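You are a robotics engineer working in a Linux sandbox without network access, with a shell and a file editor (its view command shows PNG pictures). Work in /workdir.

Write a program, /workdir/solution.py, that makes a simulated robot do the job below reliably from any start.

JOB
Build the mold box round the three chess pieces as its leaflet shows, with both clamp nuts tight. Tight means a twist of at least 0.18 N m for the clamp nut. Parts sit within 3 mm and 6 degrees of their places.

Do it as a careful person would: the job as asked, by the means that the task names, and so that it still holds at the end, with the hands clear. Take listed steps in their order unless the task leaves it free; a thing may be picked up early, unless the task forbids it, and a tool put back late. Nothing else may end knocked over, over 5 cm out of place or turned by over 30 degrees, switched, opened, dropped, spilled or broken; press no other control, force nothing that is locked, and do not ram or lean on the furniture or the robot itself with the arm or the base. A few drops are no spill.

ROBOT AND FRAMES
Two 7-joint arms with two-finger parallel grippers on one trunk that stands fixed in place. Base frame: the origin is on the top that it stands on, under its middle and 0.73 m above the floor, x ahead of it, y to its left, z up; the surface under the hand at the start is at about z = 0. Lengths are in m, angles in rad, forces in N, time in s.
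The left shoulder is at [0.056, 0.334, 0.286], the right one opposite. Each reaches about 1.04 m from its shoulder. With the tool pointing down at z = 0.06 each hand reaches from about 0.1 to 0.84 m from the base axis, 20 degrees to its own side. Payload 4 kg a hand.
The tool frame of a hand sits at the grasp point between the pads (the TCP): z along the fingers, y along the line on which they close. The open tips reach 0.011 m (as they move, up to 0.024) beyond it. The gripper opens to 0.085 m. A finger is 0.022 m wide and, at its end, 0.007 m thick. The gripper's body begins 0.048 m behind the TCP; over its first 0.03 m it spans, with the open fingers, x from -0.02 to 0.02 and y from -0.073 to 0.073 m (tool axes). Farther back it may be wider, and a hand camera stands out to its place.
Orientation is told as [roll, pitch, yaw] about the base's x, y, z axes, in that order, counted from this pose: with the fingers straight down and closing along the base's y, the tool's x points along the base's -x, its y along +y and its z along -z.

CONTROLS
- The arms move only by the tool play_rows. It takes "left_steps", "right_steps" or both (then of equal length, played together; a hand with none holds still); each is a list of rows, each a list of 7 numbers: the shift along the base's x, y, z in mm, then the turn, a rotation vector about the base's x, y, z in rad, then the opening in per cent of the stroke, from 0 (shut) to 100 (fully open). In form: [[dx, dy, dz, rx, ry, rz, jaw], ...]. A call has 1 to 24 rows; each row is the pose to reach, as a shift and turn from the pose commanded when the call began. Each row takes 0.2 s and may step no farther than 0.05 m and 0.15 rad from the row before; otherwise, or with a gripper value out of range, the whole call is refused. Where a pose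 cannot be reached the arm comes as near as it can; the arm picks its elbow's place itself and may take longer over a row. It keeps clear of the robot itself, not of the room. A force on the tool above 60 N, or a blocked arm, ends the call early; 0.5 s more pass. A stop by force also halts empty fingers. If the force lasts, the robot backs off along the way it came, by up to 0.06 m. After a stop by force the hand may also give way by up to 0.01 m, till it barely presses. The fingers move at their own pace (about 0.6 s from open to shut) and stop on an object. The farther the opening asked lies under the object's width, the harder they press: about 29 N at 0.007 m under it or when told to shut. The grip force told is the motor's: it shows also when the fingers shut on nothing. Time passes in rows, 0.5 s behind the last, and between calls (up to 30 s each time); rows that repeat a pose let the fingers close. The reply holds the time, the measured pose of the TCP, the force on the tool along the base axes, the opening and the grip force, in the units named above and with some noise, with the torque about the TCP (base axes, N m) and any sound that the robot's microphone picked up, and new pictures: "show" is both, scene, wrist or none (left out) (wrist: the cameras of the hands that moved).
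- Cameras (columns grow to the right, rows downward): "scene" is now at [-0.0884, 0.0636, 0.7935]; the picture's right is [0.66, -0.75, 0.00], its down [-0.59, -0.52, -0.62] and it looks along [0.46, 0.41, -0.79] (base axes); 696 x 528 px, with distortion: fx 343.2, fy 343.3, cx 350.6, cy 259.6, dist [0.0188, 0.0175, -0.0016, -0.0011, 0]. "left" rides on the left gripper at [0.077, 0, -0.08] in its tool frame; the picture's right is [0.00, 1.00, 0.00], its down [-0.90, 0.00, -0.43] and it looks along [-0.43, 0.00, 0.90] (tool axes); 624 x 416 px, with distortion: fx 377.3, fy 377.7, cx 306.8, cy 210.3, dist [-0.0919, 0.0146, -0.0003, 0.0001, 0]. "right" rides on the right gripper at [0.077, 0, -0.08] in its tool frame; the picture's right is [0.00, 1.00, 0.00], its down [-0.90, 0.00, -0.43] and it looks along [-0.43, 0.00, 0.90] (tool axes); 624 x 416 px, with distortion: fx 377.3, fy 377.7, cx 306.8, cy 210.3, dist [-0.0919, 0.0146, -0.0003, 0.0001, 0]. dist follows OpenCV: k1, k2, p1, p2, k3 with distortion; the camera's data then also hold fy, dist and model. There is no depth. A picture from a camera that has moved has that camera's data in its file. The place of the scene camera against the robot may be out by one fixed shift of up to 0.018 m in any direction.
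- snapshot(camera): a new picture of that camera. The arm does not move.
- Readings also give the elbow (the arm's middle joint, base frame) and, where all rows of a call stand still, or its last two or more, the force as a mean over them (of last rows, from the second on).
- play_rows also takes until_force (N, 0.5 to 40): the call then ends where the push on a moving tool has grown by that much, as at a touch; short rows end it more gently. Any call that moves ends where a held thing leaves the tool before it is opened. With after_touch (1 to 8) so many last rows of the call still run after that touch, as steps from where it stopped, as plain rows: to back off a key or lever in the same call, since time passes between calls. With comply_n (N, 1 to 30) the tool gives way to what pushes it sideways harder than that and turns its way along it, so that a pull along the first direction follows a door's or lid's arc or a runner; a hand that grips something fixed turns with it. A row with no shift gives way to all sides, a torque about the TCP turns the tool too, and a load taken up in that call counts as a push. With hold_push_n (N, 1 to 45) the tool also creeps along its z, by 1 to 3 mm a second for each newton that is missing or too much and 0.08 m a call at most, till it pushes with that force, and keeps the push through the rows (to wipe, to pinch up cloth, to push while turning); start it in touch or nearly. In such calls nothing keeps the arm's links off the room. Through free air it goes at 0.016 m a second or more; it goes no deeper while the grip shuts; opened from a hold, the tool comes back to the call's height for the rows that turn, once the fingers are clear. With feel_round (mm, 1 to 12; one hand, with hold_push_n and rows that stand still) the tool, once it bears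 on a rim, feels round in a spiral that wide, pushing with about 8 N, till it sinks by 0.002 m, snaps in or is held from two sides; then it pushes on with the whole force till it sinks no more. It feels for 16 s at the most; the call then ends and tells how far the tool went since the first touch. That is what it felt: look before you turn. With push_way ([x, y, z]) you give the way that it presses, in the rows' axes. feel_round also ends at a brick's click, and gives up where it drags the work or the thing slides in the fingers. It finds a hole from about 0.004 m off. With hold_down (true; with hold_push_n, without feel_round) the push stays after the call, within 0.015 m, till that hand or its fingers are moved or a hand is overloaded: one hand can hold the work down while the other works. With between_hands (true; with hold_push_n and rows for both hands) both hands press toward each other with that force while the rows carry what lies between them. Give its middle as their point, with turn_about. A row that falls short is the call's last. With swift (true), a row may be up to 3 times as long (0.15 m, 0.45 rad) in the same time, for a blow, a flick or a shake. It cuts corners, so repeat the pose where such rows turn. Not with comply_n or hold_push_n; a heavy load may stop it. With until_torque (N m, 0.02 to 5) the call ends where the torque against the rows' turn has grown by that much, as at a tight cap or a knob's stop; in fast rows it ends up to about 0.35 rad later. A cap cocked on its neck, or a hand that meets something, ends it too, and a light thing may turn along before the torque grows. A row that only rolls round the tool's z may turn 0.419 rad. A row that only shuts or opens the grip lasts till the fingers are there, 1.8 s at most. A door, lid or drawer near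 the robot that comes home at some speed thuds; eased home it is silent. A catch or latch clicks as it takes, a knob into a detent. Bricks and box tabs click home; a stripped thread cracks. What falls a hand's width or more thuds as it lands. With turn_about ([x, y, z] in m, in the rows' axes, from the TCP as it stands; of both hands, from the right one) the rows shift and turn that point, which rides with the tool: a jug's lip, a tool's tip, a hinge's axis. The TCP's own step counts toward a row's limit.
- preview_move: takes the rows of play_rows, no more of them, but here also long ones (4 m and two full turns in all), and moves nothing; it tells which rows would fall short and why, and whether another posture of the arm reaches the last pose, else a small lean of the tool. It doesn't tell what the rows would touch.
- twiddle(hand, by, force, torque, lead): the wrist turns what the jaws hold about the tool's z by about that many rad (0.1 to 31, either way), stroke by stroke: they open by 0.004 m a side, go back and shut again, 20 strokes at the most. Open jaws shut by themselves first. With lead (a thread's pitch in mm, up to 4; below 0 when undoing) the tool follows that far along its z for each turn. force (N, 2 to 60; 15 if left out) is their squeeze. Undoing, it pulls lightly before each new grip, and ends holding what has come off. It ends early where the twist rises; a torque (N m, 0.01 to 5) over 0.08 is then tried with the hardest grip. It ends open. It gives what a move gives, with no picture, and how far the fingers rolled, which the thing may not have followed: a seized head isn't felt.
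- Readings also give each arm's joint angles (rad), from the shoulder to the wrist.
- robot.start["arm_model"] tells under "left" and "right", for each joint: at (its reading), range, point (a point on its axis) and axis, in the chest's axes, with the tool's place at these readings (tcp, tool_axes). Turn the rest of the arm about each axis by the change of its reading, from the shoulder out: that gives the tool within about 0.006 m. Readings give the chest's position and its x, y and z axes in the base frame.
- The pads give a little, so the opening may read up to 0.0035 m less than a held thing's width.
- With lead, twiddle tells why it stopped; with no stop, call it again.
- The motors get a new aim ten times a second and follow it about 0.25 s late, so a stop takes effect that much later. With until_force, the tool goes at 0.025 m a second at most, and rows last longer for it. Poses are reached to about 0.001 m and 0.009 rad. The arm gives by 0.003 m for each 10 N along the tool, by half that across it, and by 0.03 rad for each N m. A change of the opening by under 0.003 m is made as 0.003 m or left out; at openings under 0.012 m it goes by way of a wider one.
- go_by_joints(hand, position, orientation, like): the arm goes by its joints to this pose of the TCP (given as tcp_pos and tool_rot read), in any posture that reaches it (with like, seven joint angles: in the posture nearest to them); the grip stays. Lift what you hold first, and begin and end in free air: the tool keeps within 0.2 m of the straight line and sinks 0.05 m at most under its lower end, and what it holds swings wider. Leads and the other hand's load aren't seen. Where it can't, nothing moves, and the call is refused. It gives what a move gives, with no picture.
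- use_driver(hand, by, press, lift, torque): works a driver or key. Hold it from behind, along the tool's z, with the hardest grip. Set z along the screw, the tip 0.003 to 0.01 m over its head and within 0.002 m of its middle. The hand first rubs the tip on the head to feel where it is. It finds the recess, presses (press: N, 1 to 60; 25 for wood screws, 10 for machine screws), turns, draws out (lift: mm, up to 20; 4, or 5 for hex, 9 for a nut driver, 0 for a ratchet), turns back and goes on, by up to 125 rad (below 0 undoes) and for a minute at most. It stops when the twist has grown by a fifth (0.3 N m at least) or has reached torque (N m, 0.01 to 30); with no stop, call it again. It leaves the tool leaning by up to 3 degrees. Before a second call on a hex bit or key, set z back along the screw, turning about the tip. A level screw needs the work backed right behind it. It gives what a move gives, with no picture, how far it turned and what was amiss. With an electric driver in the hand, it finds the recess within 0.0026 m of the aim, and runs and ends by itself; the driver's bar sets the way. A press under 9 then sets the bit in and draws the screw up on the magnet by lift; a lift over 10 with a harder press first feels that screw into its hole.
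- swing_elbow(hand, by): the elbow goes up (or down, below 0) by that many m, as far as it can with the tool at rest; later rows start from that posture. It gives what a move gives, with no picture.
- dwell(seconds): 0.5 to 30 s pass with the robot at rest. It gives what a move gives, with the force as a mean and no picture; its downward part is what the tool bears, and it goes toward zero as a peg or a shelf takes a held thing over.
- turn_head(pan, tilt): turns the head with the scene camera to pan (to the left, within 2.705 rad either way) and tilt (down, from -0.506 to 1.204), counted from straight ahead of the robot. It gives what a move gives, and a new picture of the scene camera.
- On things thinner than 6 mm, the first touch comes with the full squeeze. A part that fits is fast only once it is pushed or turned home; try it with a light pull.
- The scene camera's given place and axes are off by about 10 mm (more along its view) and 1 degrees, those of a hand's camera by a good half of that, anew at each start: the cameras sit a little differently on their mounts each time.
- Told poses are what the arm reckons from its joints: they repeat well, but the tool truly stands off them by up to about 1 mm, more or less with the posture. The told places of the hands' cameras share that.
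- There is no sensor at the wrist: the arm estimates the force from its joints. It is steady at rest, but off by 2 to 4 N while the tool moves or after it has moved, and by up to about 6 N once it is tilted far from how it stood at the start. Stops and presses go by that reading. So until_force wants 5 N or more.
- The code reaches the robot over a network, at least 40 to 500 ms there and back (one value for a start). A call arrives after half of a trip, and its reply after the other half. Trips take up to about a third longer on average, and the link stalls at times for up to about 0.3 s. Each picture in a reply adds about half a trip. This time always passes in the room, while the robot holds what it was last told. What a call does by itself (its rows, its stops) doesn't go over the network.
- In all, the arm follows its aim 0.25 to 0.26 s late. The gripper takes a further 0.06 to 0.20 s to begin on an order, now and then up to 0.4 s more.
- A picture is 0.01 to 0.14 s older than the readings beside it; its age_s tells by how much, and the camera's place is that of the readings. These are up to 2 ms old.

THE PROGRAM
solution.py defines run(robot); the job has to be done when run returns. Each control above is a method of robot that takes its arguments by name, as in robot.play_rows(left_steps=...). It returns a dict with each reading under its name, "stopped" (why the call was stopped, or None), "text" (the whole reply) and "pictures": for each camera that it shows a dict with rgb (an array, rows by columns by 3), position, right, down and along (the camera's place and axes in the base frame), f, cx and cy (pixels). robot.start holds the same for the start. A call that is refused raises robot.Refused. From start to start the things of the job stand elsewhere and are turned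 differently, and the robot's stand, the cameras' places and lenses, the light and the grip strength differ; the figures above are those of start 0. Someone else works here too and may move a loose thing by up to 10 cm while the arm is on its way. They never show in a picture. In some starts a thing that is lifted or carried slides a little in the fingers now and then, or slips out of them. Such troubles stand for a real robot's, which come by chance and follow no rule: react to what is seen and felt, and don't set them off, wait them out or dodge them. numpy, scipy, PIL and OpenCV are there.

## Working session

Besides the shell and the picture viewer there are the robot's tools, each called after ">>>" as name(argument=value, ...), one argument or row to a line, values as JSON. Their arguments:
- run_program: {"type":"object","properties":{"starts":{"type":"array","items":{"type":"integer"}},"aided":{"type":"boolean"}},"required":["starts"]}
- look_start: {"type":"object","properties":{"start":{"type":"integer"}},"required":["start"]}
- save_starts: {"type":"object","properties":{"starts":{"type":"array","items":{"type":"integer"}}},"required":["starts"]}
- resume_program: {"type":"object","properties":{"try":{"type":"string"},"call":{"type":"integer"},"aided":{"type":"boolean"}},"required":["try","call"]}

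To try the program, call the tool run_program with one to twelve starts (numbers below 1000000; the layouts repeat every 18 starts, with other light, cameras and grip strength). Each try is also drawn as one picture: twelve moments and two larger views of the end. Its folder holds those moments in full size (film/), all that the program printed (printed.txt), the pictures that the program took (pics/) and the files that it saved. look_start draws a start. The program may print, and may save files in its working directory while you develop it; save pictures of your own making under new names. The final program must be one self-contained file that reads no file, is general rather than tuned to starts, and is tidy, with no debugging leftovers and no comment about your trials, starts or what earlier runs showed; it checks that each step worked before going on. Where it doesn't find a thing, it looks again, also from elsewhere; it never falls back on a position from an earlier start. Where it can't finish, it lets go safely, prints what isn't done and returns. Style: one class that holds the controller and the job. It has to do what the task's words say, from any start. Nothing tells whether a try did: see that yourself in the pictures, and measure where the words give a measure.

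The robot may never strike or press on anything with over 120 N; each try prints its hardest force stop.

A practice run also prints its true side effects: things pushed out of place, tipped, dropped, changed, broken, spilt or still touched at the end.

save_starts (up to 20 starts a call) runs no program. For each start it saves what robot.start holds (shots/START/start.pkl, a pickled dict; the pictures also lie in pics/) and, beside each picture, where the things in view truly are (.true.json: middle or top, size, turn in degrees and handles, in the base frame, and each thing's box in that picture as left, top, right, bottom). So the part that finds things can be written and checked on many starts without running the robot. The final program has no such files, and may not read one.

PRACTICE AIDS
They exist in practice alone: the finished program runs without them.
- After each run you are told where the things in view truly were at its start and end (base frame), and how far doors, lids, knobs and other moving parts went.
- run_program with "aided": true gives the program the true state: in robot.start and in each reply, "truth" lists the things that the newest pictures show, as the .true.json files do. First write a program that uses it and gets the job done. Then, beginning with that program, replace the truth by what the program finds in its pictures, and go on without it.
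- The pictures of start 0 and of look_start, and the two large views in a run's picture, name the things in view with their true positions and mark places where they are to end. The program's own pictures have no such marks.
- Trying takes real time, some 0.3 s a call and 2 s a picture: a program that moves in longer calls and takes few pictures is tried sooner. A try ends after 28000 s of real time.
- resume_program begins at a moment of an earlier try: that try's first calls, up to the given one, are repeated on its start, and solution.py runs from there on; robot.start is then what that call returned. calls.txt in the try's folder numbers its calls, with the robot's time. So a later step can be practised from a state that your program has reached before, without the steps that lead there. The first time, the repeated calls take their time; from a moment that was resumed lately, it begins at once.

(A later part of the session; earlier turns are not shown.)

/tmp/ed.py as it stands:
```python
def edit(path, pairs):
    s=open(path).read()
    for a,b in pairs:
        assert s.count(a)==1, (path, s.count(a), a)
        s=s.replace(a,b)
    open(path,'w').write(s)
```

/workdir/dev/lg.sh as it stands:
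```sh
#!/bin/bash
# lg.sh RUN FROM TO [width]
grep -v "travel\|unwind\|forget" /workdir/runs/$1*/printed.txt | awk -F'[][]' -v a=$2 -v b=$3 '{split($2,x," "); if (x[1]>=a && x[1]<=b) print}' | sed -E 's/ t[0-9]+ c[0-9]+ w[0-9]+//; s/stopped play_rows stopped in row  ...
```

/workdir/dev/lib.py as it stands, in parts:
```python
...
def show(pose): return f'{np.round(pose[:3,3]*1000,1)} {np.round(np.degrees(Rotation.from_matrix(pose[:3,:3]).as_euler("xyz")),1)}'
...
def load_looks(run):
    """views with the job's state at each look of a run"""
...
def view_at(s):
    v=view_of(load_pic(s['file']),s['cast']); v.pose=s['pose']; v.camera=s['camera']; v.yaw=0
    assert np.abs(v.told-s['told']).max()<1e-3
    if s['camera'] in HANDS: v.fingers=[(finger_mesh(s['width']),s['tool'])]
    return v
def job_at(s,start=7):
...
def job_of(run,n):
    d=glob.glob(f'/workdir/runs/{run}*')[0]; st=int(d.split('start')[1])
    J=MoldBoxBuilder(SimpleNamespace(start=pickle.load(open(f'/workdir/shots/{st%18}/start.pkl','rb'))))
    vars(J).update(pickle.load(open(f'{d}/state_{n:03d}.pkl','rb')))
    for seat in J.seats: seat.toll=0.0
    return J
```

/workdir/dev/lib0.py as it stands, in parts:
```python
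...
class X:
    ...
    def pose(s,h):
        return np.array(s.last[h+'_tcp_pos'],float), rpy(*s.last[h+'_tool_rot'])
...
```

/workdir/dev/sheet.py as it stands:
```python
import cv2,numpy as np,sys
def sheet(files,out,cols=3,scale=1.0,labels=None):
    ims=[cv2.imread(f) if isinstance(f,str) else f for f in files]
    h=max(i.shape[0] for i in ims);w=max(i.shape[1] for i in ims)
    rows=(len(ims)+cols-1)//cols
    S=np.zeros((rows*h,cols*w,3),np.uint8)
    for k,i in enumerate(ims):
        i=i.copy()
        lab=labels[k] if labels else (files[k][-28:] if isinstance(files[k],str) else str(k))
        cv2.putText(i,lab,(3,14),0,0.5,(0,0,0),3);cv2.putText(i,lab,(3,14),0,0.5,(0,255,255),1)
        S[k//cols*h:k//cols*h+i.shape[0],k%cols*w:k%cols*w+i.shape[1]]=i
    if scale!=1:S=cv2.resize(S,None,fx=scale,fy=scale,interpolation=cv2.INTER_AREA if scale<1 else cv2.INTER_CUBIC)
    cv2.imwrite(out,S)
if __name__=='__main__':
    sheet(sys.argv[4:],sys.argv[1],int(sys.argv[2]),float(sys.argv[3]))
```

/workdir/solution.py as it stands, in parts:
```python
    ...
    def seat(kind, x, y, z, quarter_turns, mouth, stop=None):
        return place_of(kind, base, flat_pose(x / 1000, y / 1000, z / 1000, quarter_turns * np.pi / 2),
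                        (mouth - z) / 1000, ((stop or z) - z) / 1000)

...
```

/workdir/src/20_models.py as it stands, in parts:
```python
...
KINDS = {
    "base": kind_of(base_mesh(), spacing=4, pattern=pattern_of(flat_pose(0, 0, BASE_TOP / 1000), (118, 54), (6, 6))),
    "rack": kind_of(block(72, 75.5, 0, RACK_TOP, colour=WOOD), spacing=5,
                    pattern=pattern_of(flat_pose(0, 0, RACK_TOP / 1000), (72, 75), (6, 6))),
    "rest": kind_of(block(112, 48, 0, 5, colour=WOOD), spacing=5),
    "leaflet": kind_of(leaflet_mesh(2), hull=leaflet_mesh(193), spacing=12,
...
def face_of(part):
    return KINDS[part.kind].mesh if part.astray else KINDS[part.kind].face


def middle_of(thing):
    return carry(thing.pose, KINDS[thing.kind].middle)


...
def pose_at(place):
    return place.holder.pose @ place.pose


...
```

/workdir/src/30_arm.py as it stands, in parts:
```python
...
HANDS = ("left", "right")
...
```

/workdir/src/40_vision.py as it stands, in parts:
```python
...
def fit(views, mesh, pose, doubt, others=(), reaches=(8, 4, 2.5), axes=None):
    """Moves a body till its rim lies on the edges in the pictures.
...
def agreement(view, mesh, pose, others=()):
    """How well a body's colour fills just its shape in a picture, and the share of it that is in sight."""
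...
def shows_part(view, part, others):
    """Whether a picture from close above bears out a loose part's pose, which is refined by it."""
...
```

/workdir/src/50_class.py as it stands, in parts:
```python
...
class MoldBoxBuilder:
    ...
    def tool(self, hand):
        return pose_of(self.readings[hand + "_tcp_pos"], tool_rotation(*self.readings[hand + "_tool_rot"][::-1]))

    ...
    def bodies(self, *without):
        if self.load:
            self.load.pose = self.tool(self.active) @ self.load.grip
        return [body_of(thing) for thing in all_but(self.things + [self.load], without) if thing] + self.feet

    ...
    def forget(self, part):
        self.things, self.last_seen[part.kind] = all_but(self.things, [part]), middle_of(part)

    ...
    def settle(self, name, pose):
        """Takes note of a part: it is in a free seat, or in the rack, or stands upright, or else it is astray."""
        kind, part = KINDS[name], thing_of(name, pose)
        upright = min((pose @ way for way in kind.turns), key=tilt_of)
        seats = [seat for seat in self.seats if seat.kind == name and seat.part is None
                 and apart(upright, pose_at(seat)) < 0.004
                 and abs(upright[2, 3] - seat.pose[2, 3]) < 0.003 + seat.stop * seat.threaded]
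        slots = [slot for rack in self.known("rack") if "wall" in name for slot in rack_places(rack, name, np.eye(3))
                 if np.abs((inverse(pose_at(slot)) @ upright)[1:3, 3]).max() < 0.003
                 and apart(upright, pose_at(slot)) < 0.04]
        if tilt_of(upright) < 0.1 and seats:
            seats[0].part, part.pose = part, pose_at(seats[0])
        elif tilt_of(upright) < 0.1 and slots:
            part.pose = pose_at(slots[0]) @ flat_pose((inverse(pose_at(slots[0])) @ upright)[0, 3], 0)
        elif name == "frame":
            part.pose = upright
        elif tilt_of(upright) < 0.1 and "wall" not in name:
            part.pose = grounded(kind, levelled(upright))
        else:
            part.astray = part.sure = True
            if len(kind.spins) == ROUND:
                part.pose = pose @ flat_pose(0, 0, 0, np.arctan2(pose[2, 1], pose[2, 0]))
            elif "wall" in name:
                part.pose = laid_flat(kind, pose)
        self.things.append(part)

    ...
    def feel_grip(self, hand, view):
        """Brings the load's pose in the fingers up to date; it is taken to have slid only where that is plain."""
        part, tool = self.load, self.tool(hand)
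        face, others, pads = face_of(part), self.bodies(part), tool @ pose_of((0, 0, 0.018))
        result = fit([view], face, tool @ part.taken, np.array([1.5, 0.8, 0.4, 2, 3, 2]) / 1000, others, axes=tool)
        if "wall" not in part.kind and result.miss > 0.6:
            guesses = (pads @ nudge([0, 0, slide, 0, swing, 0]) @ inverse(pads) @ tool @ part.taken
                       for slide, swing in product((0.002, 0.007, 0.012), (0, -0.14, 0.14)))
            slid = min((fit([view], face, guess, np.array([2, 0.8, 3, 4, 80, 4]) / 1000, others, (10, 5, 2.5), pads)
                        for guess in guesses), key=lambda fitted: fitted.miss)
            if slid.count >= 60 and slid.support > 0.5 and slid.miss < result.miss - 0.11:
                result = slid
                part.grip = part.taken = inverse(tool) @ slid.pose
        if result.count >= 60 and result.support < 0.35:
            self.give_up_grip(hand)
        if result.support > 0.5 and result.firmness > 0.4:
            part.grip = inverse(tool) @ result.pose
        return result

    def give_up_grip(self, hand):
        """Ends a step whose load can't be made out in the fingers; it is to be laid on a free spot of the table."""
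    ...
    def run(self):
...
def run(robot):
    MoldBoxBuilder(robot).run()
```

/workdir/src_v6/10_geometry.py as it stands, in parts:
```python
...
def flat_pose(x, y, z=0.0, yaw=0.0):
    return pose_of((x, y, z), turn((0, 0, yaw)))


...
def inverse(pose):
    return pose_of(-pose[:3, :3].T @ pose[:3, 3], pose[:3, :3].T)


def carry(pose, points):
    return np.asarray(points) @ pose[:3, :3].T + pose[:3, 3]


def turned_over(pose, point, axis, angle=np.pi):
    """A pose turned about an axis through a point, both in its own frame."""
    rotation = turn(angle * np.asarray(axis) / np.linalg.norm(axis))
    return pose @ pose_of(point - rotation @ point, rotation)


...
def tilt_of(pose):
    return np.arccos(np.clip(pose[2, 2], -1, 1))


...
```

View /workdir/v/s130b.png

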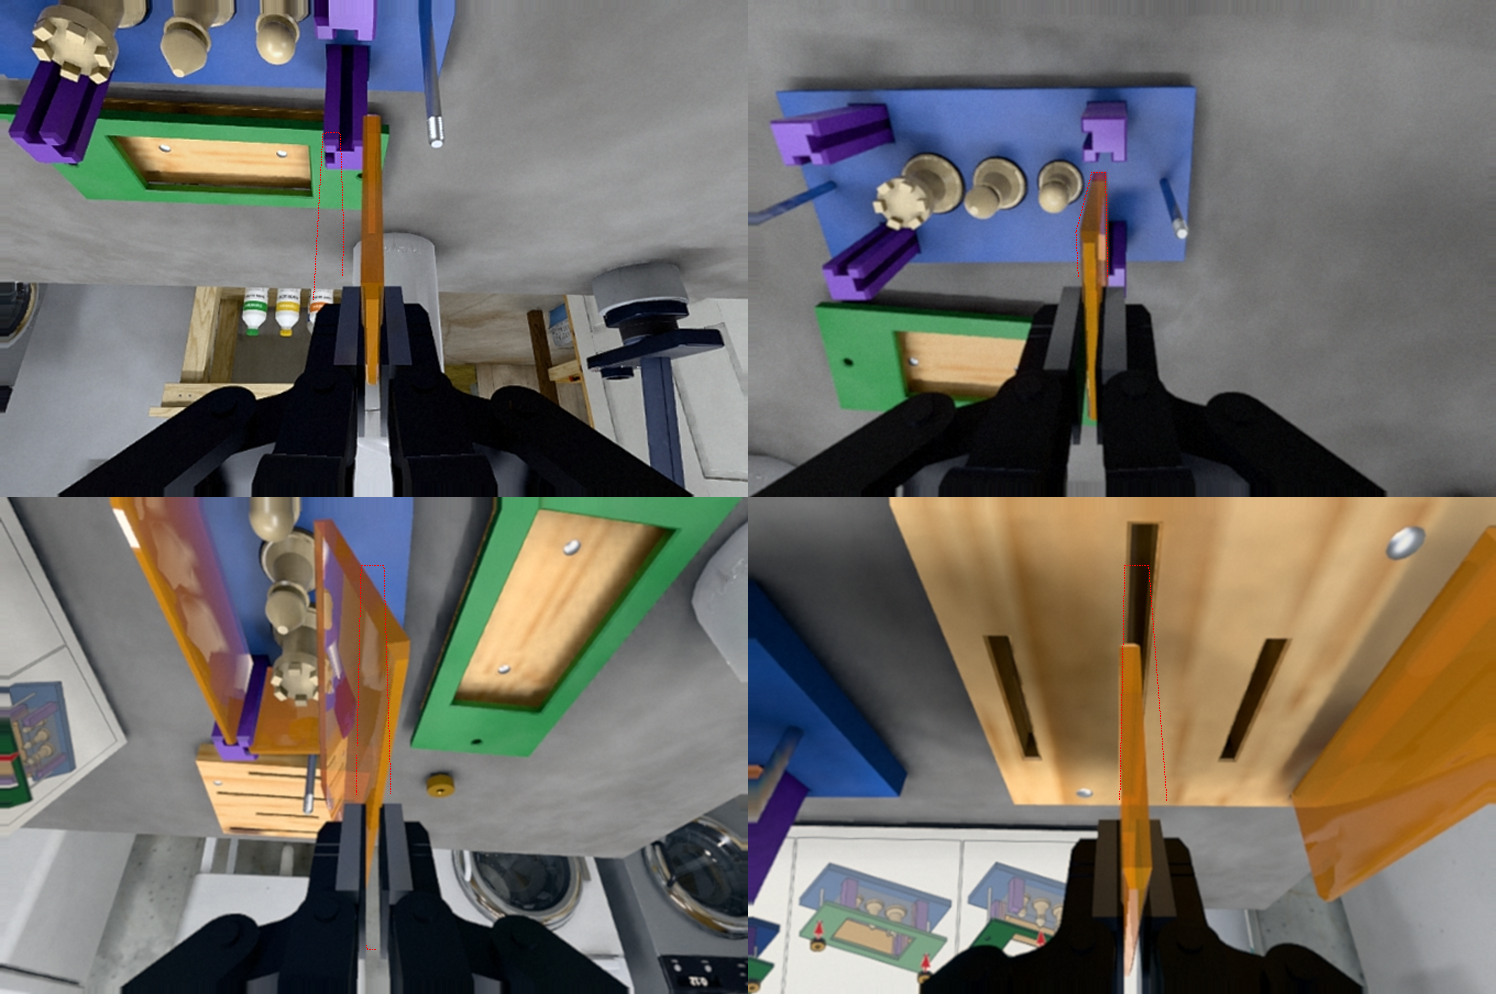

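```bash
cd /workdir; cat > dev/t62.py <<'EOF'
from lib import *
from multiprocessing import Pool
def one(run):
    out=[]
    for s in load_looks(run+'/'):
        if s['load'] and 'wall' in s['load']['kind'] and s['camera'] in HANDS and s['tool'][2,3]<0.2:
            J=job_at(s,int(run.split('start')[1])); v=view_at(s); part=J.load; tool=s['tool']
            r=fit([v],face_of(part),tool@getattr(part,'taken',part.grip),np.array([1.5,0.8,0.4,2,3,2])/1000,J.bodies(part),axes=tool)
            a=agreement(v,face_of(part),r.pose,J.bodies(part))
            ts=[t for t in (s['truth'] or []) if t['name']==part.kind]; m=carry(r.pose,KINDS[part.kind].middle)
            t=min(ts,key=lambda t:np.linalg.norm(m-t['centre'])) if ts else None
            out.append((round(a[0],2),round(a[1],2),round(r.support,2),r.count,run,s['n'],part.kind,round(s['width'],3),t and ((m-t['centre'])*1000).round(1).tolist(),t and t['tilt']))
    return out
if __name__=='__main__':
    runs=[d.split('/')[-1] for d in sorted(glob.glob('/workdir/runs/03[134]_*'))]
    with Pool(2) as P: R=sum(P.map(one,runs),[])
    print(len(R),np.percentile([r[0] for r in R],[1,5,25,50]))
    for r in sorted(R,key=lambda r:r[0])[:12]: print(r)
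    print()
    for r in sorted(R,key=lambda r:r[2])[:10]: print(r)
EOF
cd dev; timeout 560 python3 t62.py
```

```text
multiprocessing.pool.RemoteTraceback: 
"""
Traceback (most recent call last):
  File "/workdir/dev/t62.py", line 5, in one
    for s in load_looks(run+'/'):
             ~~~~~~~~~~^^^^^^^^^
  File "/workdir/dev/lib.py", line 25, in load_looks
    out=[]; f=open(f'{run}/looks.pkl','rb')
              ~~~~^^^^^^^^^^^^^^^^^^^^^^^^^
NotADirectoryError: [Errno 20] Not a directory: '/workdir/runs/031_start112/d151_measure.jpg/looks.pkl'
"""

The above exception was the direct cause of the following exception:

Traceback (most recent call last):
  File "/workdir/dev/t62.py", line 16, in <module>
    with Pool(2) as P: R=sum(P.map(one,runs),[])
                             ~~~~~^^^^^^^^^^
NotADirectoryError: [Errno 20] Not a directory: '/workdir/runs/031_start112/d151_measure.jpg/looks.pkl'
```

```bash
cd /workdir/dev; sed -i "s/load_looks(run+'\/')/load_looks(run)/" t62.py; timeout 570 python3 t62.py 2>&1 | sed 's/np.float64//g'
```

```text
321 [0.52 0.58 0.66 0.72]
((0.43), (0.72), (0.62), 140, '031_start118', 231, 'short wall', 0.005, None, None)
((0.51), (0.66), (0.84), 129, '031_start118', 210, 'short wall', 0.005, None, None)
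((0.52), (0.67), (0.8), 127, '031_start118', 208, 'short wall', 0.005, None, None)
((0.52), (0.68), (0.83), 130, '031_start118', 229, 'short wall', 0.005, None, None)
((0.52), (0.67), (0.95), 240, '031_start118', 252, 'long wall', 0.005, None, None)
((0.52), (1.0), (0.53), 248, '034_start130', 578, 'long wall', 0.062, [0.4, -0.5, -1.4], 90)
((0.54), (0.71), (0.81), 143, '034_start125', 390, 'short wall', 0.005, [1.1, 1.1, -0.6], 0)
((0.54), (0.67), (0.96), 257, '034_start125', 411, 'long wall', 0.005, [-1.0, -1.4, -0.3], 0)
((0.55), (0.86), (0.75), 273, '033_start126', 324, 'long wall', 0.005, [-1.3, -1.9, -0.8], 0)
((0.55), (0.67), (0.24), 140, '034_start125', 283, 'short wall', 0.005, [0.1, 0.3, 0.1], 0)
((0.56), (0.68), (0.95), 238, '031_start118', 250, 'long wall', 0.005, None, None)
((0.57), (0.68), (0.89), 236, '031_start118', 271, 'long wall', 0.005, None, None)

((0.55), (0.67), (0.24), 140, '034_start125', 283, 'short wall', 0.005, [0.1, 0.3, 0.1], 0)
((0.68), (0.82), (0.25), 273, '034_start130', 526, 'long wall', 0.005, [-0.1, -0.2, -1.2], 1)
((0.69), (0.78), (0.29), 276, '034_start130', 652, 'long wall', 0.005, [-0.4, -0.3, -1.0], 0)
((0.61), (1.0), (0.36), 383, '033_start123', 362, 'long wall', 0.062, [-0.8, -1.2, -1.1], 91)
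((0.61), (0.97), (0.41), 302, '033_start122', 336, 'long wall', 0.005, [-18.9, -0.1, -0.5], 180)
((0.57), (0.63), (0.45), 137, '034_start125', 370, 'short wall', 0.005, [0.1, -0.2, -0.7], 0)
((0.64), (0.95), (0.48), 198, '033_start122', 334, 'long wall', 0.005, [-20.7, -1.9, -0.6], 180)
((0.83), (0.85), (0.53), 272, '033_start131', 616, 'long wall', 0.005, [1.8, 0.1, -3.2], 0)
((0.52), (1.0), (0.53), 248, '034_start130', 578, 'long wall', 0.062, [0.4, -0.5, -1.4], 90)
((0.97), (1.0), (0.54), 252, '033_start128', 297, 'short wall', 0.062, [0.7, -2.1, -0.9], 92)
```

```bash
cd /workdir; cat > /tmp/e5.py <<'EOF'
exec(open('/workdir/dev/ed.py').read())
edit('/workdir/src/50_class.py',[
('''        if result.count >= 60 and result.support < 0.35:
            self.give_up_grip(hand)
''','''        # A wall's rim is see-through and easy to miss, so its colour has to be out of place as well.
        if result.count >= 60 and result.support < 0.35 and (
                "wall" not in part.kind or agreement(view, face, result.pose, others)[0] < 0.45):
            self.give_up_grip(hand)
'''),
('''[1:3, 3]).max() < 0.003
''','''[1:3, 3]).max() < 0.006
'''),
('''        elif tilt_of(upright) < 0.1 and slots:
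            part.pose = pose_at(slots[0]) @ flat_pose((inverse(pose_at(slots[0])) @ upright)[0, 3], 0)
''','''        elif tilt_of(upright) < 0.2 and slots:
            local = inverse(pose_at(slots[0])) @ upright
            part.astray = part.sure = abs(local[1, 2]) > 0.1
            part.pose = turned_over(pose_at(slots[0]) @ flat_pose(local[0, 3], 0), (0, 0, 0.008), (1, 0, 0),
                                    -local[1, 2] * part.astray)
'''),
])
EOF
python3 /tmp/e5.py; dev/lg.sh 034_start121 478 580 170 | grep -v "track\|shows\|filled"; cd dev; python3 - <<'EOF'
from lib import *
J=job_of('034_start126',304); p=[t for t in J.things if t.astray][0]; print(show(p.pose)); J.forget(p); J.settle(p.kind,p.pose); p=J.things[-1]; print(show(p.pose),p.astray,middle_of(p))
L=[s for s in load_looks('034_start126') if s['n']==306][0]; print([t['centre'] for t in L['truth'] if t['name']=='short wall'])
v=view_at(L); print(shows_part(v,p,J.bodies(p)),middle_of(p))
J=job_of('034_start130',470); p=[t for t in J.things if t.astray][0]; print(show(p.pose),middle_of(p)); J.forget(p); J.settle(p.kind,p.pose); p=J.things[-1]; print(show(p.pose),p.astray,middle_of(p))
EOF
```

```text
[480] picked short wall width 0.0048 grip [ 0.2 0.3 60.1] [179.7 0. -0.1]
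[482] grip [ 1.3 -0.2 58.9] [-179.9 0.1 0. ] 0.97 127 0.17 w 0.0048 err [ 0.9 -0.3 0.3] yaw 180 tilt 0
[484] grip [-0.8 0.6 60. ] [179.9 -0. -0.1] 0.88 125 0.36 w 0.0048 err [-1.7 -0.1 -1.1] yaw -180 tilt 0
[486] inserted short wall rack [-4.9, -1.5, 3.6]
[487] delivered short wall rack [325.3 634.6 4. ] [ 0. 0. -0.]
[495] SETTLE short wall [325.7 635.6 0.3] [-0.4 0.6 0.1] astray err [ 0. 0.8 -3.7] yaw -180 tilt 0
[495] examined ['short wall'] [0.325 0.635 0.035]
[495] plan short wall [0.326 0.636] 6.95 left lean 1/0 w5 -> base [0.307 0.425 0.016] tilt 0
[495] plan_step short wall [0.326 0.636] 6.95 left lean 1/0 w5 -> base [0.307 0.425 0.016] tilt 0
[498] measure short wall True [326.6 635.6 0.3] [-0.4 0.6 0.1] err [ 0.9 0.8 -3.7] yaw -180 tilt 0
[498] approached short wall [0.327 0.636] 6.94 left lean 1/0 w5 -> base [0.307 0.425 0.016] tilt 0
[504] picked short wall width 0.0048 grip [ 0. -0.4 72.7] [ 179.9 -0.1 -179.8]
[506] grip [ 1.8 0. 72.8] [ 179.7 -0.1 -179.8] 0.8 138 0.6 w 0.0048 err [ 0.9 0.5 -4.2] yaw 179 tilt 1
[508] grip [ 2.4 -0.3 72.9] [ 179.6 -0.1 -179.6] 0.89 140 0.53 w 0.0048 err [ 1.1 0. -3.6] yaw 179 tilt 0
[510] inserted short wall base [0.0, 1.2, 0.9]
[511] delivered short wall base [307.7 425.1 16. ] [0. 0. 7.5]
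[514] pressed 0.1016 [-0.7, 0.6, 3.0]
[516] sits rook [-0.039 0. ] None
[516] sits post [-0.068 -0.036] False
[518] sits post [-0.068 -0.036] False
[518] sits post [0.068 0.036] None
[522] sits post [-0.068 -0.036] False
[528] sits post [-0.068 -0.036] False
[528] inspected
[542] SETTLE post [214.6 386.6 31.3] [-94.6 2.8 -60.6] astray err [ 0.5 0.7 -0.5] yaw -61 tilt 94
[542] examined ['post'] [0.245 0.404 0.02 ]
[542] sought post
[542] plan NONE
[542] plan_step post [0.215 0.387] 2.06 left lean 15/15 w20 CRAMPED -> table [0.275 0.141 0.016] tilt 95
[544] measure post True [214.9 386.5 31.2] [-94.6 2.8 -60.8] err [ 0.8 0.4 -0.6] yaw -61 tilt 94
[544] approached post [0.215 0.386] 2.06 left lean 15/15 w20 CRAMPED -> table [0.275 0.141 0.016] tilt 95
[550] picked post width 0.0199 grip [-33. -0.4 29.4] [99.9 -0.1 90.2]
[555] delivered post table [274.9 141. 15.8] [ -94.6 2.8 -120.6]
[563] SETTLE post [274.8 140.5 10.4] [90.2 1. 60.1] astray err [-0.3 0.3 0.3] yaw 0 tilt 90
[563] examined ['post'] [0.305 0.124 0.013]
[563] plan post [0.275 0.14 ] 4.41 right lean 40/50 w20 -> table [0.245 0.079 0. ] tilt 0
[563] plan_step post [0.275 0.14 ] 4.41 right lean 40/50 w20 -> table [0.245 0.079 0. ] tilt 0
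[569] measure post True [274.2 140.5 10.4] [90.2 1. 60.2] err [-0.9 0.3 0.3] yaw 0 tilt 90
[569] approached post [0.274 0.141] 3.98 right lean 40/50 w20 -> table [0.245 0.079 0. ] tilt 0
[575] picked post width 0.0199 grip [24.7 0.2 45. ] [-130.2 0.1 90.1]
[580] delivered post table [244.5 78.6 0. ] [ 0. 0. -120.]
[374.2 682.    0.2] [-7.7  0.   0.1]
[374.2 683.2   4.1] [-7.7  0.  -0.2] True [0.3742 0.6873 0.0348]
[[0.376, 0.688, 0.035], [0.375, 0.605, 0.035]]
True [0.3759 0.6857 0.0348]
[325.4 841.8  65.9] [172.   -0.6   0.6] [0.3257 0.8375 0.0353]
[326.1 834.1   4.1] [-8.   0.   0.1] True [0.3261 0.8385 0.0348]
```

```bash
cd /workdir; cat > /tmp/e6.py <<'EOF'
exec(open('/workdir/dev/ed.py').read())
edit('/workdir/src/50_class.py',[
('''and abs(upright[2, 3] - seat.pose[2, 3]) < 0.003 + seat.stop * seat.threaded]''','''and -0.006 < upright[2, 3] - seat.pose[2, 3] < 0.003 + seat.stop * seat.threaded]'''),
])
EOF
python3 /tmp/e6.py; grep -n "def settle" -A28 src/50_class.py; dev/build.sh hook.py; python3 -c "exec(open('solution.py').read())"; awk 'length>120 {print FILENAME": "FNR": "length}' src/*.py; rm -rf src_v7; cp -r src src_v7
```

```text
539:    def settle(self, name, pose):
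540-        """Takes note of a part: it is in a free seat, or in the rack, or stands upright, or else it is astray."""
541-        kind, part = KINDS[name], thing_of(name, pose)
542-        upright = min((pose @ way for way in kind.turns), key=tilt_of)
543-        seats = [seat for seat in self.seats if seat.kind == name and seat.part is None
544-                 and apart(upright, pose_at(seat)) < 0.004
545-                 and -0.006 < upright[2, 3] - seat.pose[2, 3] < 0.003 + seat.stop * seat.threaded]
546-        slots = [slot for rack in self.known("rack") if "wall" in name for slot in rack_places(rack, name, np.eye(3))
547-                 if np.abs((inverse(pose_at(slot)) @ upright)[1:3, 3]).max() < 0.006
548-                 and apart(upright, pose_at(slot)) < 0.04]
549-        if tilt_of(upright) < 0.1 and seats:
550-            seats[0].part, part.pose = part, pose_at(seats[0])
551-        elif tilt_of(upright) < 0.2 and slots:
552-            local = inverse(pose_at(slots[0])) @ upright
553-            part.astray = part.sure = abs(local[1, 2]) > 0.1
554-            part.pose = turned_over(pose_at(slots[0]) @ flat_pose(local[0, 3], 0), (0, 0, 0.008), (1, 0, 0),
555-                                    -local[1, 2] * part.astray)
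556-        elif name == "frame":
557-            part.pose = upright
558-        elif tilt_of(upright) < 0.1 and "wall" not in name:
559-            part.pose = grounded(kind, levelled(upright))
560-        else:
561-            part.astray = part.sure = True
562-            if len(kind.spins) == ROUND:
563-                part.pose = pose @ flat_pose(0, 0, 0, np.arctan2(pose[2, 1], pose[2, 0]))
564-            elif "wall" in name:
565-                part.pose = laid_flat(kind, pose)
566-        self.things.append(part)
567-
```

>>> run_program(
  starts=[132,133,134,135,136,137,138,139,140,141,142,143],
  aided=false,
)

```text
start 132: the program ran to its end; ended at 553 s after 262 calls; force stops 0; side effects: none; picture: runs/037_start132/film.png
truly, at the start (base frame, m): mold base middle [0.357, 0.089, 0.049], turned -89.0 degrees; resin rook middle [0.429, -0.234, 0.025], turned 100.0 degrees; resin bishop middle [0.356, -0.09, 0.028], turned 82.0 degrees; resin pawn middle [0.214, -0.032, 0.022], turned -136.0 degrees; corner post middle [0.272, -0.063, 0.035], turned 61.0 degrees; corner post middle [0.242, -0.129, 0.035], turned -116.0 degrees; corner post middle [0.449, 0.264, 0.035], turned -106.0 degrees; corner post middle [0.33, -0.148, 0.035], turned 115.0 degrees; long wall middle [0.375, 0.425, 0.035], turned 0.0 degrees; long wall middle [0.375, 0.345, 0.035], turned 0.0 degrees; short wall middle [0.375, 0.385, 0.035], turned 0.0 degrees; short wall middle [0.375, 0.305, 0.035], turned 0.0 degrees; top frame middle [0.225, 0.13, 0.016], turned -93.0 degrees; clamp nut middle [0.124, 0.238, 0.007], turned -155.0 degrees; leaflet middle [0.592, 0.098, 0.133], turned -87.0 degrees
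truly, at the end (base frame, m): mold base middle [0.357, 0.089, 0.049], turned -88.0 degrees; resin rook middle [0.356, 0.129, 0.036], turned 87.0 degrees; resin bishop middle [0.358, 0.088, 0.039], turned 114.0 degrees; resin pawn middle [0.359, 0.05, 0.033], turned -149.0 degrees; corner post middle [0.323, 0.02, 0.043], turned 1.0 degrees; corner post middle [0.392, 0.159, 0.043], turned -178.0 degrees; corner post middle [0.32, 0.156, 0.043], turned -88.0 degrees; corner post middle [0.395, 0.022, 0.043], turned 90.0 degrees; long wall middle [0.394, 0.091, 0.047], turned -89.0 degrees; long wall middle [0.376, 0.345, 0.035], turned 0.0 degrees; short wall middle [0.358, 0.021, 0.047], turned 1.0 degrees; short wall middle [0.355, 0.157, 0.047], turned 2.0 degrees; top frame middle [0.225, 0.13, 0.016], turned -93.0 degrees; clamp nut middle [0.124, 0.238, 0.007], turned -155.0 degrees; leaflet middle [0.592, 0.098, 0.133], turned -87.0 degrees; small thumb nut middle [0.278, -0.53, 0.084], turned -90.0 degrees
                                                                                                                                                                                                                                                                                                                                                                                                                                                                                                                                                                                                                                                                                                                                                                                                                                                                                                                                                                                                                                                                                                                                                                                                                                                                                                                                                                                                                      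                                                                                                                                                                                                                                                                                                                                                                                                                                                                                                                                                                                                                                                                                                                                                                                                                                                                                                                                                                                                                                                                                                                                                                          end

start 133: the program ran to its end; ended at 1347 s after 424 calls; force stops 0; side effects: none; picture: runs/037_start133/film.png
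truly, at the start (base frame, m): mold base middle [0.378, 0.015, 0.049], turned -100.0 degrees; resin rook middle [0.155, -0.151, 0.025], turned 108.0 degrees; resin bishop middle [0.418, -0.313, 0.028], turned 27.0 degrees; resin pawn middle [0.356, -0.145, 0.022], turned 154.0 degrees; corner post middle [0.305, -0.14, 0.035], turned -131.0 degrees; corner post middle [0.195, -0.235, 0.035], turned -8.0 degrees; corner post middle [0.218, -0.114, 0.035], turned 91.0 degrees; corner post middle [0.282, -0.24, 0.035], turned 35.0 degrees; long wall middle [0.375, 0.325, 0.035], turned 0.0 degrees; long wall middle [0.375, 0.245, 0.035], turned 0.0 degrees; short wall middle [0.375, 0.285, 0.035], turned 0.0 degrees; short wall middle [0.375, 0.205, 0.035], turned 0.0 degrees; top frame middle [0.23, 0.03, 0.016], turned -90.0 degrees; clamp nut middle [0.106, -0.015, 0.007], turned -118.0 degrees; clamp nut middle [0.235, 0.293, 0.007], turned 151.0 degrees; leaflet middle [0.593, 0.002, 0.133], turned -88.0 degrees
truly, at the end (base frame, m): mold base middle [0.378, 0.016, 0.049], turned -101.0 degrees; resin rook middle [0.385, 0.054, 0.036], turned 113.0 degrees; resin bishop middle [0.377, 0.014, 0.039], turned 31.0 degrees; resin pawn middle [0.37, -0.022, 0.033], turned 111.0 degrees; corner post middle [0.329, -0.044, 0.043], turned -11.0 degrees; corner post middle [0.355, 0.089, 0.043], turned -101.0 degrees; corner post middle [0.426, 0.076, 0.043], turned 170.0 degrees; corner post middle [0.4, -0.058, 0.043], turned 79.0 degrees; long wall middle [0.342, 0.022, 0.047], turned -101.0 degrees; long wall middle [0.413, 0.009, 0.047], turned -101.0 degrees; short wall middle [0.39, 0.082, 0.047], turned -11.0 degrees; short wall middle [0.364, -0.051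, 0.047], turned -11.0 degrees; top frame middle [0.378, 0.016, 0.082], turned -101.0 degrees; clamp nut middle [0.358, -0.084, 0.093], turned -151.0 degrees; clamp nut middle [0.397, 0.116, 0.093], turned 114.0 degrees; small thumb nut middle [0.278, -0.63, 0.084], turned -90.0 degrees
                                                                                                                                                                                                                                                                                                                                                                                                                                                                                                                                                                                                                                                                                                                                                                                                                                                                                                                                                                                                                                                                                                                                                                                                                                                                                                                                                                                                                                                                                                                                                                                                                                                                                                                                                                                                                                                                                                                                                                                                                                                                                                                                                                                                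                                                                                                                                                                                                                                                                                                                                                                                                end

start 134: the program ran to its end; ended at 1388 s after 419 calls; force stops 0; side effects: none; picture: runs/037_start134/film.png
truly, at the start (base frame, m): mold base middle [0.388, 0.059, 0.049], turned -70.0 degrees; resin rook middle [0.256, -0.231, 0.025], turned -46.0 degrees; resin bishop middle [0.456, -0.114, 0.028], turned 176.0 degrees; resin pawn middle [0.322, -0.232, 0.022], turned -4.0 degrees; corner post middle [0.298, -0.166, 0.035], turned 30.0 degrees; corner post middle [0.204, -0.192, 0.035], turned 178.0 degrees; corner post middle [0.448, -0.183, 0.035], turned -169.0 degrees; corner post middle [0.394, -0.224, 0.035], turned -18.0 degrees; long wall middle [0.375, 0.325, 0.035], turned 0.0 degrees; long wall middle [0.375, 0.245, 0.035], turned 0.0 degrees; short wall middle [0.375, 0.285, 0.035], turned 0.0 degrees; short wall middle [0.375, 0.205, 0.035], turned 0.0 degrees; top frame middle [0.225, 0.011, 0.016], turned -92.0 degrees; clamp nut middle [0.255, 0.287, 0.007], turned 94.0 degrees; clamp nut middle [0.111, 0.079, 0.007], turned -131.0 degrees; leaflet middle [0.599, 0.051, 0.133], turned -88.0 degrees
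truly, at the end (base frame, m): mold base middle [0.388, 0.058, 0.049], turned -71.0 degrees; resin rook middle [0.376, 0.094, 0.036], turned -42.0 degrees; resin bishop middle [0.389, 0.056, 0.039], turned -150.0 degrees; resin pawn middle [0.401, 0.02, 0.033], turned -29.0 degrees; corner post middle [0.376, -0.018, 0.043], turned 18.0 degrees; corner post middle [0.444, 0.005, 0.043], turned 109.0 degrees; corner post middle [0.401, 0.134, 0.043], turned -161.0 degrees; corner post middle [0.333, 0.111, 0.043], turned -71.0 degrees; long wall middle [0.354, 0.046, 0.047], turned -71.0 degrees; long wall middle [0.423, 0.07, 0.047], turned -71.0 degrees; short wall middle [0.41, -0.007, 0.047], turned 19.0 degrees; short wall middle [0.366, 0.122, 0.047], turned 19.0 degrees; top frame middle [0.388, 0.057, 0.082], turned -72.0 degrees; clamp nut middle [0.421, -0.039, 0.093], turned 96.0 degrees; clamp nut middle [0.356, 0.154, 0.093], turned -155.0 degrees; small thumb nut middle [0.278, -0.63, 0.084], turned -90.0 degrees
                                                                                                                                                                                                                                                                                                                                                                                                                                                                                                                                                                                                                                                                                                                                                                                                                                                                                                                                                                                                                                                                                                                                                                                                                                                                                                                                                                                                          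                                                                                                                                                                                                                                                                                                                                                                                                                                                                                                                                                                                                                                                                                                                                                                                                                                                                                                                                                                                                                                                                                                                                                                                      end

start 135: the program ran to its end; ended at 550 s after 229 calls; force stops 0; side effects: none; picture: runs/037_start135/film.png
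truly, at the start (base frame, m): mold base middle [0.358, 0.035, 0.049], turned -84.0 degrees; resin rook middle [0.46, -0.304, 0.025], turned 4.0 degrees; resin bishop middle [0.393, -0.304, 0.028], turned -145.0 degrees; resin pawn middle [0.144, -0.258, 0.022], turned -151.0 degrees; corner post middle [0.456, 0.0, 0.035], turned -162.0 degrees; corner post middle [0.454, -0.114, 0.035], turned 26.0 degrees; corner post middle [0.099, -0.005, 0.035], turned -63.0 degrees; corner post middle [0.278, -0.186, 0.035], turned -22.0 degrees; long wall middle [0.375, 0.325, 0.035], turned 0.0 degrees; long wall middle [0.375, 0.245, 0.035], turned 0.0 degrees; short wall middle [0.375, 0.285, 0.035], turned 0.0 degrees; short wall middle [0.375, 0.205, 0.035], turned 0.0 degrees; top frame middle [0.23, 0.03, 0.016], turned -90.0 degrees; clamp nut middle [0.326, 0.378, 0.007], turned 133.0 degrees; clamp nut middle [0.236, 0.178, 0.007], turned 16.0 degrees; leaflet middle [0.596, 0.028, 0.133], turned -92.0 degrees
truly, at the end (base frame, m): mold base middle [0.358, 0.035, 0.049], turned -84.0 degrees; resin rook middle [0.354, 0.074, 0.036], turned -5.0 degrees; resin bishop middle [0.358, 0.033, 0.039], turned -109.0 degrees; resin pawn middle [0.362, -0.003, 0.033], turned -114.0 degrees; corner post middle [0.401, -0.029, 0.043], turned 97.0 degrees; corner post middle [0.386, 0.107, 0.043], turned -174.0 degrees; corner post middle [0.315, 0.098, 0.043], turned -84.0 degrees; corner post middle [0.329, -0.037, 0.043], turned 6.0 degrees; long wall middle [0.375, 0.325, 0.035], turned 0.0 degrees; long wall middle [0.375, 0.245, 0.035], turned 0.0 degrees; short wall middle [0.374, 0.285, 0.035], turned 0.0 degrees; short wall middle [0.365, -0.033, 0.047],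 turned 6.0 degrees; top frame middle [0.23, 0.03, 0.016], turned -90.0 degrees; clamp nut middle [0.326, 0.378, 0.007], turned 133.0 degrees; clamp nut middle [0.236, 0.178, 0.007], turned 16.0 degrees; leaflet middle [0.596, 0.028, 0.133], turned -92.0 degrees
                                                                                                                                                                                                                                                                                                                                                                                                                                                                                                                                                                                                                                                                                                                                                                                                                                                                                                                                                                                                                                                                                                                                                                                                                                                                                                                                                                                                                                                                                                                                                                                                                                                                                                                                                                                                                                                                                                                                                                                                                                                                                                                                                                                                                         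                                                                                                                                                                                                                                                                                                                                                                       end

start 136: the program ran to its end; ended at 452 s after 205 calls; force stops 0; side effects: none; picture: runs/037_start136/film.png
truly, at the start (base frame, m): mold base middle [0.408, 0.05, 0.049], turned -92.0 degrees; resin rook middle [0.309, -0.201, 0.025], turned 29.0 degrees; resin bishop middle [0.387, -0.153, 0.028], turned -168.0 degrees; resin pawn middle [0.144, -0.204, 0.022], turned 149.0 degrees; corner post middle [0.24, -0.288, 0.035], turned 50.0 degrees; corner post middle [0.465, -0.171, 0.035], turned 170.0 degrees; corner post middle [0.113, -0.13, 0.035], turned 167.0 degrees; corner post middle [0.109, -0.05, 0.035], turned -135.0 degrees; long wall middle [0.375, 0.325, 0.035], turned 0.0 degrees; long wall middle [0.375, 0.245, 0.035], turned 0.0 degrees; short wall middle [0.375, 0.285, 0.035], turned 0.0 degrees; short wall middle [0.375, 0.205, 0.035], turned 0.0 degrees; top frame middle [0.259, 0.011, 0.016], turned -87.0 degrees; clamp nut middle [0.133, 0.196, 0.007], turned 38.0 degrees; clamp nut middle [0.129, 0.112, 0.007], turned -2.0 degrees; leaflet middle [0.591, -0.038, 0.133], turned -89.0 degrees
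truly, at the end (base frame, m): mold base middle [0.408, 0.05, 0.049], turned -92.0 degrees; resin rook middle [0.41, 0.089, 0.036], turned 86.0 degrees; resin bishop middle [0.408, 0.049, 0.039], turned 145.0 degrees; resin pawn middle [0.407, 0.011, 0.033], turned 161.0 degrees; corner post middle [0.37, -0.016, 0.043], turned -3.0 degrees; corner post middle [0.448, 0.116, 0.043], turned 178.0 degrees; corner post middle [0.442, -0.019, 0.043], turned 88.0 degrees; corner post middle [0.375, 0.119, 0.043], turned -92.0 degrees; long wall middle [0.375, 0.325, 0.035], turned 0.0 degrees; long wall middle [0.375, 0.245, 0.035], turned 0.0 degrees; short wall middle [0.375, 0.285, 0.035], turned 0.0 degrees; short wall middle [0.375, 0.205, 0.035], turned 0.0 degrees; top frame middle [0.259, 0.011, 0.016], turned -87.0 degrees; clamp nut middle [0.133, 0.196, 0.007], turned 38.0 degrees; clamp nut middle [0.129, 0.112, 0.007], turned -2.0 degrees; leaflet middle [0.591, -0.038, 0.133], turned -89.0 degrees
                                                                                                                                                                                                                                                                                                                                                                                                                                                                                                                                                                                                                                                                                                                                                                                                                                                                                                                                                                                                                                                                                                                                                                                                                                                                                                                                                                                                                              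                                                                                                                                                                                                                                                                                                                                                                                                                                                                                                                                                                                                                                                                                                                                                                                                                                                                                                                                                                                                                                                                                                                                                                  end

start 137: the program ran to its end; ended at 1283 s after 390 calls; force stops 0; side effects: none; picture: runs/037_start137/film.png
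truly, at the start (base frame, m): mold base middle [0.355, 0.031, 0.049], turned -91.0 degrees; resin rook middle [0.217, -0.143, 0.025], turned -64.0 degrees; resin bishop middle [0.322, -0.183, 0.028], turned 112.0 degrees; resin pawn middle [0.322, -0.285, 0.022], turned -135.0 degrees; corner post middle [0.437, -0.111, 0.035], turned -97.0 degrees; corner post middle [0.446, -0.181, 0.035], turned -89.0 degrees; corner post middle [0.063, -0.14, 0.035], turned -164.0 degrees; corner post middle [0.136, -0.15, 0.035], turned 46.0 degrees; long wall middle [0.375, 0.325, 0.035], turned 0.0 degrees; long wall middle [0.375, 0.245, 0.035], turned 0.0 degrees; short wall middle [0.375, 0.285, 0.035], turned 0.0 degrees; short wall middle [0.375, 0.205, 0.035], turned 0.0 degrees; top frame middle [0.23, 0.03, 0.016], turned -90.0 degrees; clamp nut middle [0.08, 0.076, 0.007], turned 145.0 degrees; clamp nut middle [0.46, -0.006, 0.007], turned -59.0 degrees; leaflet middle [0.596, -0.013, 0.133], turned -92.0 degrees
truly, at the end (base frame, m): mold base middle [0.355, 0.031, 0.049], turned -91.0 degrees; resin rook middle [0.355, 0.07, 0.036], turned -49.0 degrees; resin bishop middle [0.354, 0.03, 0.039], turned 156.0 degrees; resin pawn middle [0.354, -0.007, 0.033], turned -151.0 degrees; corner post middle [0.392, 0.099, 0.043], turned 180.0 degrees; corner post middle [0.32, 0.1, 0.043], turned -90.0 degrees; corner post middle [0.318, -0.036, 0.043], turned -1.0 degrees; corner post middle [0.39, -0.037, 0.043], turned 90.0 degrees; long wall middle [0.319, 0.032, 0.047], turned -91.0 degrees; long wall middle [0.391, 0.03, 0.047], turned -91.0 degrees; short wall middle [0.355, 0.1, 0.047], turned 0.0 degrees; top frame middle [0.355, 0.031, 0.082], turned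 -91.0 degrees; clamp nut middle [0.356, 0.133, 0.093], turned 56.0 degrees; clamp nut middle [0.353, -0.071, 0.093], turned -136.0 degrees; small thumb nut middle [0.278, -0.63, 0.084], turned -90.0 degrees; black wheel middle [0.278, -0.63, 0.059], turned -90.0 degrees
                                                                                                                                                                                                                                                                                                                                                                                                                                                                                                                                                                                                                                                                                                                                                                                                                                                                                                                                                                                                                                                                                                                                                                                                                                                                                                                                                                                                                                                                                                                                                                                                                                                                                                                                                                                                                                                                                                                                                                                                                                                                                                                                                                                                                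                                                                                                                                                                                                                                                                                                                                                                                end

start 138: the program ran to its end; ended at 1245 s after 400 calls; force stops 0; side effects: none; picture: runs/037_start138/film.png
truly, at the start (base frame, m): mold base middle [0.367, 0.045, 0.049], turned -94.0 degrees; resin rook middle [0.358, -0.168, 0.025], turned 84.0 degrees; resin bishop middle [0.255, -0.125, 0.028], turned -83.0 degrees; resin pawn middle [0.588, -0.251, 0.022], turned 90.0 degrees; corner post middle [0.534, -0.232, 0.035], turned 28.0 degrees; corner post middle [0.208, -0.185, 0.035], turned 40.0 degrees; corner post middle [0.461, -0.191, 0.035], turned -155.0 degrees; corner post middle [0.145, -0.01, 0.035], turned 150.0 degrees; long wall middle [0.375, 0.325, 0.035], turned 0.0 degrees; long wall middle [0.375, 0.245, 0.035], turned 0.0 degrees; short wall middle [0.375, 0.285, 0.035], turned 0.0 degrees; short wall middle [0.375, 0.205, 0.035], turned 0.0 degrees; top frame middle [0.23, 0.03, 0.016], turned -90.0 degrees; clamp nut middle [0.396, -0.11, 0.007], turned 71.0 degrees; clamp nut middle [0.118, 0.078, 0.007], turned 115.0 degrees; leaflet middle [0.592, 0.04, 0.133], turned -90.0 degrees
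truly, at the end (base frame, m): mold base middle [0.365, 0.042, 0.049], turned -94.0 degrees; resin rook middle [0.368, 0.081, 0.036], turned 80.0 degrees; resin bishop middle [0.365, 0.041, 0.039], turned -88.0 degrees; resin pawn middle [0.362, 0.004, 0.033], turned 160.0 degrees; corner post middle [0.324, -0.022, 0.043], turned -5.0 degrees; corner post middle [0.334, 0.113, 0.043], turned -94.0 degrees; corner post middle [0.396, -0.028, 0.043], turned 86.0 degrees; corner post middle [0.406, 0.108, 0.043], turned 177.0 degrees; long wall middle [0.329, 0.046, 0.047], turned -94.0 degrees; long wall middle [0.401, 0.039, 0.047], turned -94.0 degrees; short wall middle [0.37, 0.11, 0.047], turned -4.0 degrees; top frame middle [0.365, 0.042, 0.082], turned -94.0 degrees; clamp nut middle [0.373, 0.144, 0.093], turned 6.0 degrees; clamp nut middle [0.357, -0.059, 0.093], turned 111.0 degrees; small thumb nut middle [0.279, -0.63, 0.084], turned -90.0 degrees; black wheel middle [0.279, -0.63, 0.059], turned -90.0 degrees
                                                                                                                                                                                                                                                                                                                                                                                                                                                                                                                                                                                                                                                                                                                                                                                                                                                                                                                                                                                                                                                                                                                                                                                                                                                                                                                                                                                                             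                                                                                                                                                                                                                                                                                                                                                                                                                                                                                                                                                                                                                                                                                                                                                                                                                                                                                                                                                                                                                                                                                                                                                                                   end

start 139: the program ran to its end; ended at 1568 s after 451 calls; force stops 0; side effects: none; picture: runs/037_start139/film.png
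truly, at the start (base frame, m): mold base middle [0.317, 0.357, 0.049], turned -83.0 degrees; resin rook middle [0.279, 0.147, 0.025], turned 0.0 degrees; resin bishop middle [0.216, 0.122, 0.028], turned -22.0 degrees; resin pawn middle [0.227, 0.062, 0.022], turned -154.0 degrees; corner post middle [0.127, 0.131, 0.035], turned -110.0 degrees; corner post middle [0.342, 0.16, 0.035], turned -158.0 degrees; corner post middle [0.045, 0.243, 0.035], turned -178.0 degrees; long wall middle [0.325, 0.675, 0.035], turned 0.0 degrees; long wall middle [0.325, 0.595, 0.035], turned 0.0 degrees; short wall middle [0.325, 0.635, 0.035], turned 0.0 degrees; short wall middle [0.325, 0.555, 0.035], turned 0.0 degrees; top frame middle [0.18, 0.38, 0.016], turned -90.0 degrees; clamp nut middle [0.183, 0.57, 0.007], turned 106.0 degrees; clamp nut middle [0.174, 0.707, 0.007], turned 125.0 degrees; small thumb nut middle [0.271, -0.252, 0.084], turned -90.0 degrees; cracked grey wheel middle [0.21, -0.13, 0.005], turned -90.0 degrees
truly, at the end (base frame, m): mold base middle [0.317, 0.36, 0.049], turned -83.0 degrees; resin rook middle [0.311, 0.399, 0.036], turned 98.0 degrees; resin bishop middle [0.317, 0.359, 0.039], turned 18.0 degrees; resin pawn middle [0.322, 0.321, 0.033], turned 109.0 degrees; corner post middle [0.344, 0.432, 0.043], turned -173.0 degrees; corner post middle [0.29, 0.288, 0.043], turned 7.0 degrees; corner post middle [0.361, 0.297, 0.043], turned 98.0 degrees; corner post middle [0.272, 0.423, 0.043], turned -83.0 degrees; long wall middle [0.352, 0.365, 0.047], turned -83.0 degrees; long wall middle [0.281, 0.356, 0.047], turned -82.0 degrees; short wall middle [0.325, 0.293, 0.047], turned 7.0 degrees; short wall middle [0.308, 0.428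, 0.047], turned 8.0 degrees; top frame middle [0.317, 0.36, 0.082], turned 98.0 degrees; clamp nut middle [0.33, 0.259, 0.093], turned -174.0 degrees; clamp nut middle [0.304, 0.461, 0.093], turned 42.0 degrees; brown flat box left front ear middle [0.12, -0.738, 0.002], turned to -0.0 degrees (shut 90.0, open 0.0)
truly, parts that move: brown flat box left front ear turns from 90 (shut) to 0 (open) degrees: -0 at the start, -0 to -0 on the way, -0 at the end
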